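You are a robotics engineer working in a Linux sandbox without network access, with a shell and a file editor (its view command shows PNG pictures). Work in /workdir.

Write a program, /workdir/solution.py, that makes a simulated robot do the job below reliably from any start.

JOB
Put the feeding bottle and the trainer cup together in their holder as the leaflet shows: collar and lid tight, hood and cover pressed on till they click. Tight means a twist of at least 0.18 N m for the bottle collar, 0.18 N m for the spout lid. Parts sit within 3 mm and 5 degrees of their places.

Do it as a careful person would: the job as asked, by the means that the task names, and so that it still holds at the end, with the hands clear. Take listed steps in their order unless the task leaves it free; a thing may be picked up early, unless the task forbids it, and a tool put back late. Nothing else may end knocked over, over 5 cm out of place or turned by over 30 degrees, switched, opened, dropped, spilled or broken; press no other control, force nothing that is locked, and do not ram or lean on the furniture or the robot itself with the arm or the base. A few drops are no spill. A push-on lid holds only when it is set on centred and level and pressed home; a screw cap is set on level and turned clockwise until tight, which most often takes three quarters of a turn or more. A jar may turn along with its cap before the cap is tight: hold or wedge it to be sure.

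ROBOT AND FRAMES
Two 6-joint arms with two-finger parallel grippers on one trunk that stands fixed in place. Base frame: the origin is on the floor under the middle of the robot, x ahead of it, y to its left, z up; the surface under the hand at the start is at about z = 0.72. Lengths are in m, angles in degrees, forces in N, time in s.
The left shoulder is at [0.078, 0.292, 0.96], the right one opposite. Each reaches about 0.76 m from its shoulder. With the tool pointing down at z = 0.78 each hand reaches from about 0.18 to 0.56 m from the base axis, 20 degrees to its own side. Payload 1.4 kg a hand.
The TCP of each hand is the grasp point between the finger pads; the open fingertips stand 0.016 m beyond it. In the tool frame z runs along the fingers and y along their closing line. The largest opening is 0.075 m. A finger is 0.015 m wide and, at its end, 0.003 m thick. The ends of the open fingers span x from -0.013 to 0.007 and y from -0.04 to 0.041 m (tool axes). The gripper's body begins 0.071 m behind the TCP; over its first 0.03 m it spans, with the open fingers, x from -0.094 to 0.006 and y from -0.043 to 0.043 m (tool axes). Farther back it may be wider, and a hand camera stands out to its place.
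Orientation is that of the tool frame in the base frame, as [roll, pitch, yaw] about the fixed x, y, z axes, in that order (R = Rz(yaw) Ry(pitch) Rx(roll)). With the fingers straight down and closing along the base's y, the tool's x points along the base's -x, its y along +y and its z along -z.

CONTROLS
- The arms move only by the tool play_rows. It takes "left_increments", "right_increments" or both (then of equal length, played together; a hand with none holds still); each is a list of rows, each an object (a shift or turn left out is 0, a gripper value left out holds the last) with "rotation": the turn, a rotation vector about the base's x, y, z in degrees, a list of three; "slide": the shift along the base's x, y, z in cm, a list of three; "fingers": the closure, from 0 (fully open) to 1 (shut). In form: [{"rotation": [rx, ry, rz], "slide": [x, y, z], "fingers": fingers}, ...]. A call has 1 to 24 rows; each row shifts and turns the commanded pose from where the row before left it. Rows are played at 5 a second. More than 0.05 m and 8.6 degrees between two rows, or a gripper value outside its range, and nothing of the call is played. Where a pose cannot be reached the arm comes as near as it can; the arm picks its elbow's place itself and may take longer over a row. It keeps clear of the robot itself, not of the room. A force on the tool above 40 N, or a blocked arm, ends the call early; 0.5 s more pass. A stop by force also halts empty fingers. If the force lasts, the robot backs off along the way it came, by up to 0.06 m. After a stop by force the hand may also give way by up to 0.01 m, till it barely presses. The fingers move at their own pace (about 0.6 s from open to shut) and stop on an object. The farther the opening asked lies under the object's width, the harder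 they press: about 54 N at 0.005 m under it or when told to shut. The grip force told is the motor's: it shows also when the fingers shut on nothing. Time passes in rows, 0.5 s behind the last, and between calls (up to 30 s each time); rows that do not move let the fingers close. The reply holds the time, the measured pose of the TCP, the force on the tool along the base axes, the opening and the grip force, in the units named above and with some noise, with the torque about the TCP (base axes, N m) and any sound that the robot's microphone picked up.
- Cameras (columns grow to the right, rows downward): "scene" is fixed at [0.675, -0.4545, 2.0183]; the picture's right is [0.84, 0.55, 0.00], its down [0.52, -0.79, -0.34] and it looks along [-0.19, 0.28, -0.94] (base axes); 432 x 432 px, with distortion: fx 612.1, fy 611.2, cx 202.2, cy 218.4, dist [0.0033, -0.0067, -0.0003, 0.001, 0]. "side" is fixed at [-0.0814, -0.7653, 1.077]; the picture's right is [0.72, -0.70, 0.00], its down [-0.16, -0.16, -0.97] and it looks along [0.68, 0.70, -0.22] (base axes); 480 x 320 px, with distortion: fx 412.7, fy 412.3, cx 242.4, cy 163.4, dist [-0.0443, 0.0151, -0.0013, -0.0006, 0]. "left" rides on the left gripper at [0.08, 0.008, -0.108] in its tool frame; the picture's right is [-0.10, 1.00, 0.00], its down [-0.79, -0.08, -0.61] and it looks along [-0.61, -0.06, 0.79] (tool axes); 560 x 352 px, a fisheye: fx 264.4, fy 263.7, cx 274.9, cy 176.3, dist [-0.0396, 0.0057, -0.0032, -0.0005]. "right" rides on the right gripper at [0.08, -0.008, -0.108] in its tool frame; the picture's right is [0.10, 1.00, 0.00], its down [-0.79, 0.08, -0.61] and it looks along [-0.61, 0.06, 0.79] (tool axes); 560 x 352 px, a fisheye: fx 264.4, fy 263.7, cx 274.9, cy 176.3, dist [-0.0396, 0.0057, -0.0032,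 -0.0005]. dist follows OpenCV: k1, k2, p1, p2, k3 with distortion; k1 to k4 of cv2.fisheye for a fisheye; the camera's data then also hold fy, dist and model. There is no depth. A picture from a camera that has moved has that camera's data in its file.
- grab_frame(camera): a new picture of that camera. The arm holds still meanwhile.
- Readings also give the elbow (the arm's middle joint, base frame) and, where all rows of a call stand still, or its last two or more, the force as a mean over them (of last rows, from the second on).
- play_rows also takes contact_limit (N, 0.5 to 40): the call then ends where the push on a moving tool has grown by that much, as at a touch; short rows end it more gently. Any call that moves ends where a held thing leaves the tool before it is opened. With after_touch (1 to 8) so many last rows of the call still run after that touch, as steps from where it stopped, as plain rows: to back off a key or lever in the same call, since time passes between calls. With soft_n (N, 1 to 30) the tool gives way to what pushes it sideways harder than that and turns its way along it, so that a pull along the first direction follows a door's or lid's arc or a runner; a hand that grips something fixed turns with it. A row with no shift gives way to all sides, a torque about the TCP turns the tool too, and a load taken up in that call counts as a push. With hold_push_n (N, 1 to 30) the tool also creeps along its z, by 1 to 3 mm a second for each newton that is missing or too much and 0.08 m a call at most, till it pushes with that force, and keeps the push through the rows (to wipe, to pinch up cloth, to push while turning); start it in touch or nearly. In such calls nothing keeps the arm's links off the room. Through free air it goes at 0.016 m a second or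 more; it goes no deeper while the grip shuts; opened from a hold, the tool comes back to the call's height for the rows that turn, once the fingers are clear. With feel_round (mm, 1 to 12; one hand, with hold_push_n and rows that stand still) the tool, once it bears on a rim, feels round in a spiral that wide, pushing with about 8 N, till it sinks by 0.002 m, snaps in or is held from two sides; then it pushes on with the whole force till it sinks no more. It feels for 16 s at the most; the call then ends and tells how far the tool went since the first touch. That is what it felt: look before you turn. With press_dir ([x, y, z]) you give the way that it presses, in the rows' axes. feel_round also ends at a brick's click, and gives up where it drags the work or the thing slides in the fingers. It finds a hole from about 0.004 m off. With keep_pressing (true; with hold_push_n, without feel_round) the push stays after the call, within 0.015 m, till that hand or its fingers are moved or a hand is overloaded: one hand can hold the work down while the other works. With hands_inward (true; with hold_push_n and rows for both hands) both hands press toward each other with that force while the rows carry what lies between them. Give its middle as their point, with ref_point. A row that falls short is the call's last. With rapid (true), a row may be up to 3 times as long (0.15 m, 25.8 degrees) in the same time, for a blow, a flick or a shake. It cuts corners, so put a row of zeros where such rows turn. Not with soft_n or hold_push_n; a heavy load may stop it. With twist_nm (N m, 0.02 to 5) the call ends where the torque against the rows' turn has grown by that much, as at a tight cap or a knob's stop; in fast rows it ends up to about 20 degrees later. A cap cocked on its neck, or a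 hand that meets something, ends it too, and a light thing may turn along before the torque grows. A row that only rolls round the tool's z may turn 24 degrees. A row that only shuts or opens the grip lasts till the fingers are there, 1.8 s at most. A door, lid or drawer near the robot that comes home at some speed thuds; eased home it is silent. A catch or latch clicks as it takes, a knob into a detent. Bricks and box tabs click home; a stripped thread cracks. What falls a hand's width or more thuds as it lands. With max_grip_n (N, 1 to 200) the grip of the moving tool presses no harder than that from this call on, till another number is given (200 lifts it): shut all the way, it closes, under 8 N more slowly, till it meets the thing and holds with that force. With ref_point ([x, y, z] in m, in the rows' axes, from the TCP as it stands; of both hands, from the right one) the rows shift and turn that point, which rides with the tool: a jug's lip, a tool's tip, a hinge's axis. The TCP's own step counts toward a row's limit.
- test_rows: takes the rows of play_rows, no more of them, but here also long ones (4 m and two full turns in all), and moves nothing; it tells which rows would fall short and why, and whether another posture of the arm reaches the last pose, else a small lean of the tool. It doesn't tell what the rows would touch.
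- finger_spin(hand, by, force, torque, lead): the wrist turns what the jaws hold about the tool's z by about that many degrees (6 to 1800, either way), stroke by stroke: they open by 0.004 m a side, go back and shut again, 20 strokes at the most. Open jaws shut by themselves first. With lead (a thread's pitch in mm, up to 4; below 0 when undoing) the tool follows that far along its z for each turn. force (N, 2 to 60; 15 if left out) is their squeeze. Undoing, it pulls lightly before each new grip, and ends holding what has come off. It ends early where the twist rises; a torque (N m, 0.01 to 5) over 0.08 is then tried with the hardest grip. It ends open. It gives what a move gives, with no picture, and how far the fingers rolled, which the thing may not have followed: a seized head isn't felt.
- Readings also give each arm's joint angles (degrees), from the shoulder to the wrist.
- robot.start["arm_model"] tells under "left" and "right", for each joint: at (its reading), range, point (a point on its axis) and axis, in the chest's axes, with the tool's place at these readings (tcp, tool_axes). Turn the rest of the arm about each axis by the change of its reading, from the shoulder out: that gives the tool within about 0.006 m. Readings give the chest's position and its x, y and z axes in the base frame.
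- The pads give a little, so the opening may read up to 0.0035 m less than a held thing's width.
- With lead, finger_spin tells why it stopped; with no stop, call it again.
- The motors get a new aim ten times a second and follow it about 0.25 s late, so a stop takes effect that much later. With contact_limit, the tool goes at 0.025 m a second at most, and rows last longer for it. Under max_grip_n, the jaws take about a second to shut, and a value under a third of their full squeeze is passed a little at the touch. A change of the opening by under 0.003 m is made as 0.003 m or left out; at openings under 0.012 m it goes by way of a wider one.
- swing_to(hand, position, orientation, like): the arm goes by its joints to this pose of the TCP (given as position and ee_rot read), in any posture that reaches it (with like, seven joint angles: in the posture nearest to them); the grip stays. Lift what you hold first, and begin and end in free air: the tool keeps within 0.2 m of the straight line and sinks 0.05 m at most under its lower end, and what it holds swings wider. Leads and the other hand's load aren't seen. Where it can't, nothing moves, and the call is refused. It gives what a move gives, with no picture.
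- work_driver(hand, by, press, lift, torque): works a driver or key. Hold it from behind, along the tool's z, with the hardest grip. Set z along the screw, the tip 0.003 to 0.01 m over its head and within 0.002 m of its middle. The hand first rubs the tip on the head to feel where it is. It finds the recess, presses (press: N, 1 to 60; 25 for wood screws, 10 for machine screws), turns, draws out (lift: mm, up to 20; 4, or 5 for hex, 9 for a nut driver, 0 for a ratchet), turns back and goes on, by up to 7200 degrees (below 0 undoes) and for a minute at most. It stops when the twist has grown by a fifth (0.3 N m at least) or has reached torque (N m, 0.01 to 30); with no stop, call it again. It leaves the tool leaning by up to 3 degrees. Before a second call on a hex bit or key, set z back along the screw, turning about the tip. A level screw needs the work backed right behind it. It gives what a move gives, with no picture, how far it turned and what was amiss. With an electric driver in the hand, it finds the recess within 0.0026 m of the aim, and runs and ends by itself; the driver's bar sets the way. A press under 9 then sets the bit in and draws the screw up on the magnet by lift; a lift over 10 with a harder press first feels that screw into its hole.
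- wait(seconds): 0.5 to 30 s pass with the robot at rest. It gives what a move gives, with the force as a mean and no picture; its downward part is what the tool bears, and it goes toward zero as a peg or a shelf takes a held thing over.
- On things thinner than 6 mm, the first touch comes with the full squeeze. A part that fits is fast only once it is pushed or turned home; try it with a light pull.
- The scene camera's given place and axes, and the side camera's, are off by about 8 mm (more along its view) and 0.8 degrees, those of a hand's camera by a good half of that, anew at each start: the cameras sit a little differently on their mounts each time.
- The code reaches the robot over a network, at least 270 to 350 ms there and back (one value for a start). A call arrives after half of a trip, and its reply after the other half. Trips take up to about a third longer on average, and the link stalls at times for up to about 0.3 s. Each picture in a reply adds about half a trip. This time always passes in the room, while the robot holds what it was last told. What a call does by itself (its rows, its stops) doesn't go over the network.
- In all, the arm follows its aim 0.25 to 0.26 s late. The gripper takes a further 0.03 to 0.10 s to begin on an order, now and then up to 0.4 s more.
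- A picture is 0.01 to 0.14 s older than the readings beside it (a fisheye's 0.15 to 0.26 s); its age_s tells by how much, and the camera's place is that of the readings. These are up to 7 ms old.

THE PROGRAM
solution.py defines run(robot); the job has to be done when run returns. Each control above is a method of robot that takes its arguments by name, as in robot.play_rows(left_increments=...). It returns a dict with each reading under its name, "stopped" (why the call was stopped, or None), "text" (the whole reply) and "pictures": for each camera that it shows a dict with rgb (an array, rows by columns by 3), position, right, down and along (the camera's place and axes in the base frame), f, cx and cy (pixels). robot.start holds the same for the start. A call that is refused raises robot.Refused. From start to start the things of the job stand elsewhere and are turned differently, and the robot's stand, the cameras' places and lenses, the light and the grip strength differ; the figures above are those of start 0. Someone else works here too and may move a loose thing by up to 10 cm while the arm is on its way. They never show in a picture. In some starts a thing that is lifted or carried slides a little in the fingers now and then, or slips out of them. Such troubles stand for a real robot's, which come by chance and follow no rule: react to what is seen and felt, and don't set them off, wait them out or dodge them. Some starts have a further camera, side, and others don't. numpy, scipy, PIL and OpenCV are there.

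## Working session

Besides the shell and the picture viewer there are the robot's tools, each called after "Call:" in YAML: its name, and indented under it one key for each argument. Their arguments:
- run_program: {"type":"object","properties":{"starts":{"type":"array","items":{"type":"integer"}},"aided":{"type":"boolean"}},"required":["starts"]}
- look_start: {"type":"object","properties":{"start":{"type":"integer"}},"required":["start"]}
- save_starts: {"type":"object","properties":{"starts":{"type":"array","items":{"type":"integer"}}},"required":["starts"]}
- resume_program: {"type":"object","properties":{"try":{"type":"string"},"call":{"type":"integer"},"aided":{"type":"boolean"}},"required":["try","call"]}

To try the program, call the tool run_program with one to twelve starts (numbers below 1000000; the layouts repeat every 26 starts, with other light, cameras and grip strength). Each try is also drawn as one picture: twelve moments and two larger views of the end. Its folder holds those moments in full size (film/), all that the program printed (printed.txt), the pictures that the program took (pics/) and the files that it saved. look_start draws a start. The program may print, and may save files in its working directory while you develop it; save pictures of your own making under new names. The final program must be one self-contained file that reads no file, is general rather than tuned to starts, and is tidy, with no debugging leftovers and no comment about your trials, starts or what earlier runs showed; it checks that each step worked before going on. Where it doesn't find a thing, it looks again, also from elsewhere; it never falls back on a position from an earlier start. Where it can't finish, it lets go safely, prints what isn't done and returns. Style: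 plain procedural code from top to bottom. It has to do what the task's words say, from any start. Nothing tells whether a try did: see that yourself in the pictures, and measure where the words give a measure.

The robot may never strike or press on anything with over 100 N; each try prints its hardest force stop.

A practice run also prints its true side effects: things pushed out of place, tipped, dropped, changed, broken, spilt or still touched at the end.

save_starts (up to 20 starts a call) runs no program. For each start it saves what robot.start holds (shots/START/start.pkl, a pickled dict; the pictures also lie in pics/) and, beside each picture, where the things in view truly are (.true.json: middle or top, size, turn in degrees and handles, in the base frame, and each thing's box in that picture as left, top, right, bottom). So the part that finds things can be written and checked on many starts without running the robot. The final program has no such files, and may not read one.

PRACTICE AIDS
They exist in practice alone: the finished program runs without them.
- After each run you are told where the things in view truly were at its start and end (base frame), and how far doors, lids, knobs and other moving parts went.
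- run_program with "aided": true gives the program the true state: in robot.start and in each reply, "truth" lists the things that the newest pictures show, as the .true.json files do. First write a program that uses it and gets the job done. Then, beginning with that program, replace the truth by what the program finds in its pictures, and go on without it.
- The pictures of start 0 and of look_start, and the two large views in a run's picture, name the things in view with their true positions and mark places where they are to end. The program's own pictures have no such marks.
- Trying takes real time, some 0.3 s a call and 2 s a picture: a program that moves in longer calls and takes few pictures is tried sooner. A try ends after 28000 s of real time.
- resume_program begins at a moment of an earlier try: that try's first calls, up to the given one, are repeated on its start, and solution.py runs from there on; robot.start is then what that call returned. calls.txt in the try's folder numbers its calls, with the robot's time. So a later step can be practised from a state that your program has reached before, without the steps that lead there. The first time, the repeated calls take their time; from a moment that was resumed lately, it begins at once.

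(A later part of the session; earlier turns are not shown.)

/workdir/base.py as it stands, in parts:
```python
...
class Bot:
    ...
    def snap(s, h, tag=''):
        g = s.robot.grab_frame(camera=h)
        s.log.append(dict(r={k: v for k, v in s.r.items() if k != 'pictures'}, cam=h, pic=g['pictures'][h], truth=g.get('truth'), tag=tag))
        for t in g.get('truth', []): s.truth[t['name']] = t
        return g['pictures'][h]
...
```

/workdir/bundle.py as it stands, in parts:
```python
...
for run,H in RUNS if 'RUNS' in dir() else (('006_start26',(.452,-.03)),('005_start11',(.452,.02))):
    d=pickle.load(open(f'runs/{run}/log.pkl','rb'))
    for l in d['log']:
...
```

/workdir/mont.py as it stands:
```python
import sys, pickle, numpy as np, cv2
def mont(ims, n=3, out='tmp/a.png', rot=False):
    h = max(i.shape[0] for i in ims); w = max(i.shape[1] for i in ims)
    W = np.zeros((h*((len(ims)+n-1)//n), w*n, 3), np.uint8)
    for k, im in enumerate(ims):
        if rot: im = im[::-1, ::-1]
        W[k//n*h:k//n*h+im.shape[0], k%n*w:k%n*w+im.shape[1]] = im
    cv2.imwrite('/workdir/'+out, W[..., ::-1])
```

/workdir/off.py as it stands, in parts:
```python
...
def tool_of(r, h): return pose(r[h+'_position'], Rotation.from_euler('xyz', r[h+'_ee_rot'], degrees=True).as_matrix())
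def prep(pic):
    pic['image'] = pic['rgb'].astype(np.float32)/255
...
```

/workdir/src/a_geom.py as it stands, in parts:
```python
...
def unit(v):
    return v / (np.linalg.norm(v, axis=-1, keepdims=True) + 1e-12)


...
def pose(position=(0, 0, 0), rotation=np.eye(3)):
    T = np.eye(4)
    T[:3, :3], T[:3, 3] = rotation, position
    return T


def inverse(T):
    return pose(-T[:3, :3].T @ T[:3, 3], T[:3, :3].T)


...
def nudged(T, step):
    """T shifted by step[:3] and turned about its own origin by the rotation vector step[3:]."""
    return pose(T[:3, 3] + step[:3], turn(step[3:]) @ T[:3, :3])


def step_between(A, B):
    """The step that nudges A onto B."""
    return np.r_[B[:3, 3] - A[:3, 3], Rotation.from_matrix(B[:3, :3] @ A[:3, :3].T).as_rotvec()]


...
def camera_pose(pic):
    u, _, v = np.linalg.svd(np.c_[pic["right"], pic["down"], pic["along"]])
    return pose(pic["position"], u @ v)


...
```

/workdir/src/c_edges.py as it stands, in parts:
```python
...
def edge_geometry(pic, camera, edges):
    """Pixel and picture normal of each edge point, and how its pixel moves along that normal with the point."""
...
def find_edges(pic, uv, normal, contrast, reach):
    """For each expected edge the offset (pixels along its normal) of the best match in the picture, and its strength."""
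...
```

Call:
run_program:
  starts: [7,9,15]
  aided: true

```text
start 7: the program ran to its end; ended at 98 s after 70 calls; force stops 0; side effects: none; picture: runs/007_start7/film.png
truly, at the start (base frame, m): feeding bottle middle [0.584, 0.168, 0.789], turned -90.0 degrees; vent tube middle [0.604, 0.05, 0.77], turned -90.0 degrees; bottle teat middle [0.482, 0.165, 0.746], turned -90.0 degrees; trainer cup middle [0.588, -0.115, 0.77], turned -90.0 degrees; handle ring middle [0.572, -0.208, 0.759], turned 0.0 degrees; bottle collar middle [0.482, 0.248, 0.737], turned -90.0 degrees; bottle hood middle [0.584, 0.252, 0.747], turned -90.0 degrees; spout lid middle [0.482, -0.128, 0.749], turned -90.0 degrees; spout cover middle [0.464, -0.215, 0.742], turned -90.0 degrees; twin holder middle [0.502, 0.02, 0.736], turned -90.0 degrees; drying tray middle [0.532, 0.02, 0.752], turned -90.0 degrees; screwdriver middle [0.63, -0.469, 0.731], turned 84.0 degrees; screwdriver middle [0.668, 0.451, 0.733], turned 42.0 degrees; cabinet top panel middle [0.284, -0.815, 0.74], turned -94.0 degrees
truly, at the end (base frame, m): feeding bottle middle [0.584, 0.168, 0.789], turned -90.0 degrees; vent tube middle [0.604, 0.05, 0.77], turned -90.0 degrees; bottle teat middle [0.482, 0.165, 0.746], turned -90.0 degrees; trainer cup middle [0.588, -0.115, 0.77], turned -90.0 degrees; handle ring middle [0.572, -0.208, 0.759], turned 0.0 degrees; bottle collar middle [0.482, 0.248, 0.737], turned -90.0 degrees; bottle hood middle [0.584, 0.252, 0.747], turned -90.0 degrees; spout lid middle [0.482, -0.128, 0.749], turned -90.0 degrees; spout cover middle [0.464, -0.215, 0.742], turned -90.0 degrees; right pink door handle screw middle [0.491, 0.683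, 0.884], turned to 0.0 degrees (shut 0.0, open 720.0); screwdriver middle [0.63, -0.469, 0.731], turned 84.0 degrees; screwdriver middle [0.668, 0.451, 0.733], turned 42.0 degrees
truly, parts that move: left pink door pivot pin slides from 0 (shut) to 8 (open) mm: -0 at the start, -0 to -0 on the way, -0 at the end; left teal door pivot pin slides from 0 (shut) to 8 (open) mm: -0 at the start, -0 to -0 on the way, -0 at the end; left orange cabinet door turns from 0 (shut) to 150 (open) degrees: 0 at the start, 0 to 0 on the way, 0 at the end; right pink door handle screw turns from 0 (shut) to 720 (open) degrees: 0 at the start, 0 to 0 on the way, 0 at the end; right orange cabinet door turns from 0 (shut) to 150 (open) degrees: 0 at the start, 0 to 0 on the way, 0 at the end; right orange door handle screw turns from 0 (shut) to 720 (open) degrees: 0 at the start, 0 to 0 on the way, 0 at the end; right pink door pivot pin slides from 0 (shut) to 8 (open) mm: -0 at the start, -0 to -0 on the way, -0 at the end
0 [-0.8, -0.3, -1.0, -0.4, -0.8, 0.9, 2.3, 0.6, -0.6, -1.4, -1.2, -1.1, -0.7]
1 [2.4, 1.8, 1.4, 0.5, -0.0, 1.2, 2.5, 3.2, 3.8, 4.2, 4.1, 3.8, 3.0]
2 [-1.3, -0.8, -1.7, -2.0, 0.4, 1.8, 3.2, 4.3, 4.8, 4.9, 5.6, 6.2, 4.5]

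start 9: the program ran to its end; ended at 93 s after 70 calls; force stops 0; side effects: none; picture: runs/007_start9/film.png
truly, at the start (base frame, m): feeding bottle middle [0.534, 0.068, 0.789], turned -90.0 degrees; vent tube middle [0.554, -0.05, 0.77], turned -90.0 degrees; bottle teat middle [0.432, 0.065, 0.746], turned -90.0 degrees; trainer cup middle [0.538, -0.215, 0.77], turned -90.0 degrees; handle ring middle [0.522, -0.308, 0.759], turned 0.0 degrees; bottle collar middle [0.432, 0.148, 0.737], turned -90.0 degrees; bottle hood middle [0.534, 0.152, 0.747], turned -90.0 degrees; spout lid middle [0.432, -0.228, 0.749], turned -90.0 degrees; spout cover middle [0.414, -0.315, 0.742], turned -90.0 degrees; twin holder middle [0.452, -0.08, 0.736], turned -90.0 degrees; drying tray middle [0.482, -0.08, 0.752], turned -90.0 degrees; leaflet middle [0.71, -0.317, 0.853], turned -89.0 degrees; screwdriver middle [0.618, 0.351, 0.733], turned 42.0 degrees
truly, at the end (base frame, m): feeding bottle middle [0.534, 0.068, 0.789], turned -90.0 degrees; vent tube middle [0.554, -0.05, 0.77], turned -90.0 degrees; bottle teat middle [0.432, 0.065, 0.746], turned -90.0 degrees; trainer cup middle [0.538, -0.215, 0.77], turned -90.0 degrees; handle ring middle [0.522, -0.308, 0.759], turned 0.0 degrees; bottle collar middle [0.432, 0.148, 0.737], turned -90.0 degrees; bottle hood middle [0.534, 0.152, 0.747], turned -90.0 degrees; spout lid middle [0.432, -0.228, 0.749], turned -90.0 degrees; spout cover middle [0.414, -0.315, 0.742], turned -90.0 degrees; screwdriver middle [0.58, -0.569, 0.731], turned 84.0 degrees; loose right pink cabinet door middle [0.592, 0.627, 0.855], turned 132.0 degrees; screwdriver middle [0.618, 0.351, 0.733], turned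 42.0 degrees; twin holder middle [0.452, -0.08, 0.736], turned -90.0 degrees
truly, parts that move: left teal door pivot pin slides from 0 (shut) to 8 (open) mm: -0 at the start, -0 to -0 on the way, -0 at the end; left pink door pivot pin slides from 0 (shut) to 8 (open) mm: -0 at the start, -0 to -0 on the way, -0 at the end; left orange cabinet door turns from 0 (shut) to 150 (open) degrees: 0 at the start, 0 to 0 on the way, 0 at the end; left orange door handle screw turns from 0 (shut) to 720 (open) degrees: 0 at the start, 0 to 0 on the way, 0 at the end; right orange cabinet door turns from 0 (shut) to 150 (open) degrees: 0 at the start, 0 to 0 on the way, 0 at the end; right pink door pivot pin slides from 0 (shut) to 8 (open) mm: -0 at the start, -0 to -0 on the way, -0 at the end
0 [-1.2, -1.2, -0.9, -1.7, -1.2, 0.3, 0.8, 0.5, -0.1, 0.5, 0.6, 1.2, 2.3]
1 [2.5, 1.8, 2.3, 0.4, -0.2, 0.5, 1.7, 2.4, 2.5, 2.8, 3.6, 3.2, 2.8]
2 [4.1, 4.1, 2.8, 1.5, 2.2, 3.6, 5.0, 6.5, 4.3, 5.6, 5.0, 5.8, 7.1]

start 15: the program ran to its end; ended at 96 s after 70 calls; force stops 0; side effects: none; picture: runs/007_start15/film.png
truly, at the start (base frame, m): feeding bottle middle [0.534, 0.118, 0.789], turned -90.0 degrees; vent tube middle [0.554, 0.0, 0.77], turned -90.0 degrees; bottle teat middle [0.432, 0.115, 0.746], turned -90.0 degrees; trainer cup middle [0.538, -0.165, 0.77], turned -90.0 degrees; handle ring middle [0.522, -0.258, 0.759], turned 0.0 degrees; bottle collar middle [0.432, 0.198, 0.737], turned -90.0 degrees; bottle hood middle [0.534, 0.202, 0.747], turned -90.0 degrees; spout lid middle [0.432, -0.178, 0.749], turned -90.0 degrees; spout cover middle [0.414, -0.265, 0.742], turned -90.0 degrees; right pink door pivot pin middle [0.408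, 0.649, 0.866], slid to -0.0 (shut 0.0, open 0.008); screwdriver middle [0.58, -0.519, 0.731], turned 84.0 degrees; loose right pink cabinet door middle [0.592, 0.677, 0.855], turned 132.0 degrees; screwdriver middle [0.618, 0.401, 0.733], turned 42.0 degrees
truly, at the end (base frame, m): feeding bottle middle [0.534, 0.118, 0.789], turned -90.0 degrees; vent tube middle [0.554, 0.0, 0.77], turned -90.0 degrees; bottle teat middle [0.432, 0.115, 0.746], turned -90.0 degrees; trainer cup middle [0.538, -0.165, 0.77], turned -90.0 degrees; handle ring middle [0.522, -0.258, 0.759], turned 0.0 degrees; bottle collar middle [0.432, 0.198, 0.737], turned -90.0 degrees; bottle hood middle [0.534, 0.202, 0.747], turned -90.0 degrees; spout lid middle [0.432, -0.178, 0.749], turned -90.0 degrees; spout cover middle [0.414, -0.265, 0.742], turned -90.0 degrees; screwdriver middle [0.58, -0.519, 0.731], turned 84.0 degrees; screwdriver middle [0.618, 0.401, 0.733], turned 42.0 degrees; loose right pink cabinet door middle [0.592, 0.677, 0.855], turned 132.0 degrees
truly, parts that move: right pink door pivot pin slides from 0 (shut) to 8 (open) mm: -0 at the start, -0 to -0 on the way, -0 at the end; left pink door pivot pin slides from 0 (shut) to 8 (open) mm: -0 at the start, -0 to -0 on the way, -0 at the end; left teal door pivot pin slides from 0 (shut) to 8 (open) mm: -0 at the start, -0 to -0 on the way, -0 at the end; left orange cabinet door turns from 0 (shut) to 150 (open) degrees: 0 at the start, 0 to 0 on the way, 0 at the end; left orange door handle screw turns from 0 (shut) to 720 (open) degrees: 0 at the start, 0 to 0 on the way, 0 at the end; right orange cabinet door turns from 0 (shut) to 150 (open) degrees: 0 at the start, 0 to 0 on the way, 0 at the end
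0 [-1.2, -1.6, -1.7, -2.1, -2.4, -0.9, 0.3, 1.3, 0.7, -1.6, -1.3, -0.8, -1.3]
1 [3.0, 2.1, 1.7, 1.2, 0.5, 1.5, 3.0, 3.5, 4.1, 3.0, 2.8, 2.8, 2.3]
2 [3.5, 2.0, 1.5, 3.2, 1.7, 3.0, 4.5, 6.1, 7.3, 7.9, 8.4, 8.2, 7.7]
```

```bash
cd /workdir; python3 -c "
from off import *
d=pickle.load(open('runs/007_start7/log.pkl','rb'))
ims=[]
for i in (0,2,4,8):
    l=d['log'][i]; print(l['r'][l['cam']+'_opening'])
    im=((l['pic']['rgb'][110:352,60:500]/255.)**.6*255).astype(np.uint8)
    im=cv2.resize(im,None,fx=1.6,fy=1.6,interpolation=cv2.INTER_CUBIC)
    for x in range(100,500,50): cv2.putText(im,str(x),(int((x-60)*1.6),10),0,.35,(255,0,0)); im[:16,int((x-60+.5)*1.6)]=(255,0,0)
    for y in range(150,352,50): cv2.putText(im,str(y),(0,int((y-110)*1.6)),0,.35,(255,0,0)); im[int((y-110+.5)*1.6),:16]=(255,0,0)
    ims.append(im)
    p=l['pic']; print(p['f'],p['cx'],p['cy'],(inverse(tool_of(l['r'],l['cam']))@camera_pose(p))[:3,3])
mont(ims,2)
"
```

```text
0.0751
264.4 274.9 176.3 [ 0.081  0.007 -0.109]
0.0339
264.4 274.9 176.3 [ 0.08   0.007 -0.109]
0.0
264.4 274.9 176.3 [ 0.081  0.008 -0.109]
0.0531
264.4 274.9 176.3 [ 0.078 -0.007 -0.11 ]
```

View /workdir/tmp/a.png

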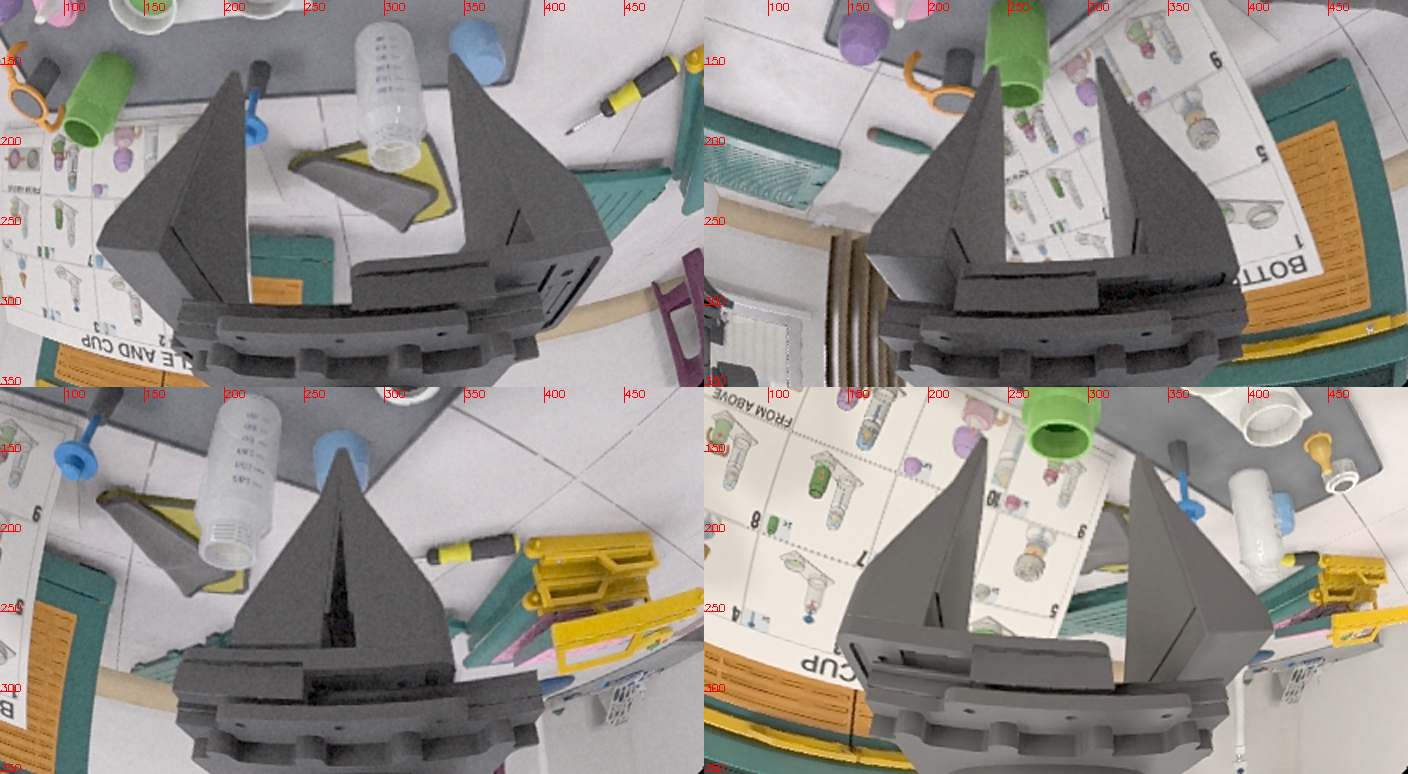

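```bash
cd /workdir; cat > ffit.py <<'EOF'
from off import *
data=[]
for run in ('007_start7','007_start9','007_start15'):
    d=pickle.load(open(f'runs/{run}/log.pkl','rb'))
    for l in d['log']: data.append(dict(pic=l['pic'],h=l['cam'],op=l['r'][l['cam']+'_opening'],grp=(run,l['cam']),w=1,T=tool_of(l['r'],l['cam'])))
for s in range(40):
    if s in (7,9,15): continue
    st=pickle.load(open(f'shots/{s}/start.pkl','rb'))
    for h in ('left','right'): data.append(dict(pic=st['pictures'][h],h=h,op=.075,grp=(s,h),w=.5,T=tool_of(st,h)))
nom={}
for h in ('left','right'):
    Ms=[inverse(d['T'])@camera_pose(d['pic']) for d in data if d['h']==h]
    nom[h]=pose(np.mean([M[:3,3] for M in Ms],0),Rotation.from_matrix([M[:3,:3] for M in Ms]).mean().as_matrix())
    S=np.array([step_between(nom[h],M) for M in Ms]); print(h,nom[h][:3,3]*1e3,nom[h][:3,:3].T.round(4).tolist(),'sd',S.std(0)*[1e3,1e3,1e3,57,57,57])
for d in data: prep(d['pic']); d['pic']['image']=d['pic']['image']**1.7*1.3
# polylines (x, y beyond opening/2, z): inner far edge, outer edge
V=np.array([[-3,0,16],[-13,0,6],[-25,0,-15],[-38,0,-38],[3,2.5,16],[5,6,4],[8,14,-18],[10,26,-45],[3,0,16]],float); V0=V.copy()
SEG=[(0,1,-1),(1,2,-1),(2,3,-1),(4,5,1),(5,6,1),(6,7,1),(8,4,0)]
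grps=sorted({d['grp'] for d in data},key=str); mo={g:np.zeros(6) for g in grps}
for it,reach in enumerate((16,14,10,8,6,5,4,3,3,2,2,2,2,2)):
    N=V.size; A=np.zeros((N,N)); b=np.zeros(N); sol={}; allo=[]
    for g in grps:
        Js=[];Jc=[];of=[];ws=[]
        for d in data:
            if d['grp']!=g: continue
            C=nudged(nom[d['h']],mo[g]); P=[];Tn=[];Ac=[];B=[];sg=[]
            for side in (-1,1):
                m=np.array([1,side,1])
                for k,(i,j,o) in enumerate(SEG):
                    if o<0 and d['op']<.025: continue
                    n=max(2,int(np.linalg.norm(V[i]-V[j])/1.5))
                    for s in (np.arange(n)+.5)/n:
                        P.append(((V[i]*(1-s)+V[j]*s)+[0,d['op']*500,0])*m/1000); Tn.append((V[j]-V[i])*m); Ac.append([0,side*o,0] if o else [1,0,1]); sg.append(k)
                        w=np.zeros((len(V),3)); w[i]=(1-s)*m; w[j]=s*m; B.append(w)
            e=dict(points=np.array(P),tangent=unit(np.array(Tn)),across=np.array(Ac,float))
            uv,n,gr=edge_geometry(d['pic'],C,e); off,st=find_edges(d['pic'],uv,n,np.full((len(uv),3),-.6),reach)
            Js.append((np.array(B)*gr[:,None,:]/1000).reshape(len(uv),-1)); Jc.append(-np.c_[gr,np.cross(e['points']-C[:3,3],gr)]); of.append(off); ws.append(d['w']*np.clip((st-.03)/.05,0,1)); allo.append(np.c_[off,st,sg])
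        Js,Jc,of,w0=np.vstack(Js),np.vstack(Jc),np.concatenate(of),np.concatenate(ws)
        L=np.diag([1/.003**2]*3+[1/.006**2]*3); x=np.zeros(6)
        for sc in (reach,reach/2,reach/3):
            w=w0/(1+((of-Jc@x)/sc)**2)/(reach/2)**2; Hc=np.linalg.inv(Jc.T@(w[:,None]*Jc)+L); bc=Jc.T@(w*of)-L@mo[g]; x=Hc@bc
        Bm=Jc.T@(w[:,None]*Js); A+=Js.T@(w[:,None]*Js)-Bm.T@Hc@Bm; b+=Js.T@(w*of)-Bm.T@Hc@bc; sol[g]=(Hc,Bm,bc)
    pw=np.full(V.shape,.02); pw[:,2]=1; pw[[0,4,8],2]=100; pw[8,1]=10; pw[1,1]=10; pw=pw.ravel()
    x=np.linalg.solve(A+np.diag(pw),b+pw*(V0-V).ravel()); V=V+x.reshape(V.shape)
    for g in grps: Hc,Bm,bc=sol[g]; mo[g]=mo[g]+Hc@(bc-Bm@x)
a=np.vstack(allo); a=a[a[:,1]>.06]
print(V.round(1)); print([np.median(abs(a[a[:,2]==k,0])).round(2) for k in range(len(SEG))])
M=np.array([mo[g] for g in grps])*[1e3,1e3,1e3,57,57,57]
for h in ('left','right'): m=M[[g[1]==h for g in grps]]; print(h,m.mean(0),m.std(0))
for g in grps:
    if isinstance(g[0],str) or g[0] in (11,26): print(g,(mo[g]*[1e3,1e3,1e3,57,57,57]).round(1))
EOF
python3 ffit.py
```

```text
left [  79.699    7.907 -108.861] [[-0.0974, 0.9952, -0.0008], [-0.787, -0.0774, -0.6121], [-0.6092, -0.059, 0.7908]] sd [1.256 0.799 0.521 0.056 0.053 0.051]
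right [  79.542   -7.832 -109.368] [[0.0974, 0.9952, -0.0006], [-0.7869, 0.0767, -0.6123], [-0.6093, 0.0601, 0.7906]] sd [0.762 0.502 0.488 0.056 0.052 0.051]
[[  5.6   0.4  16. ]
 [ -7.6  -0.2  10.4]
 [-28.4   0.7 -13. ]
 [-50.6   2.2 -37.8]
 [  5.5   2.5  15.9]
 [  6.9   3.6   5.8]
 [  7.2   7.1 -15.3]
 [  7.7  18.9 -45.1]
 [  1.6  -0.   16. ]]
[np.float64(0.31), np.float64(0.17), np.float64(0.13), np.float64(0.2), np.float64(0.13), np.float64(0.11), np.float64(0.46)]
left [ 0.568 -0.46  -0.877 -0.061  0.017 -0.059] [3.362 2.452 4.214 0.202 0.121 0.164]
right [-0.559 -0.087  0.847  0.038 -0.024 -0.028] [3.8   2.022 5.028 0.226 0.146 0.197]
('007_start15', 'left') [-1.9 -1.8 -6.2  0.1 -0.2 -0.1]
('007_start15', 'right') [-1.7 -2.6  3.2  0.  -0.1  0.7]
('007_start7', 'left') [ 2.3  0.  -3.4  0.1  0.2 -0.4]
('007_start7', 'right') [ 2.4 -3.7 -4.8  0.6 -0.2 -0. ]
('007_start9', 'left') [-2.7 -3.5  5.8 -0.4 -0.1 -0.5]
('007_start9', 'right') [-5.3 -1.8  1.9  0.4 -0.3 -0.2]
(11, 'left') [-4.2 -1.8  1.1  0.2 -0.1 -0.2]
(11, 'right') [-0.9  4.5 -0.7  0.1 -0.2 -0.4]
(26, 'left') [-4.3  1.7  4.7 -0.2 -0.1 -0.1]
(26, 'right') [ 2.9 -1.2  2.8 -0.2  0.1  0.2]
```

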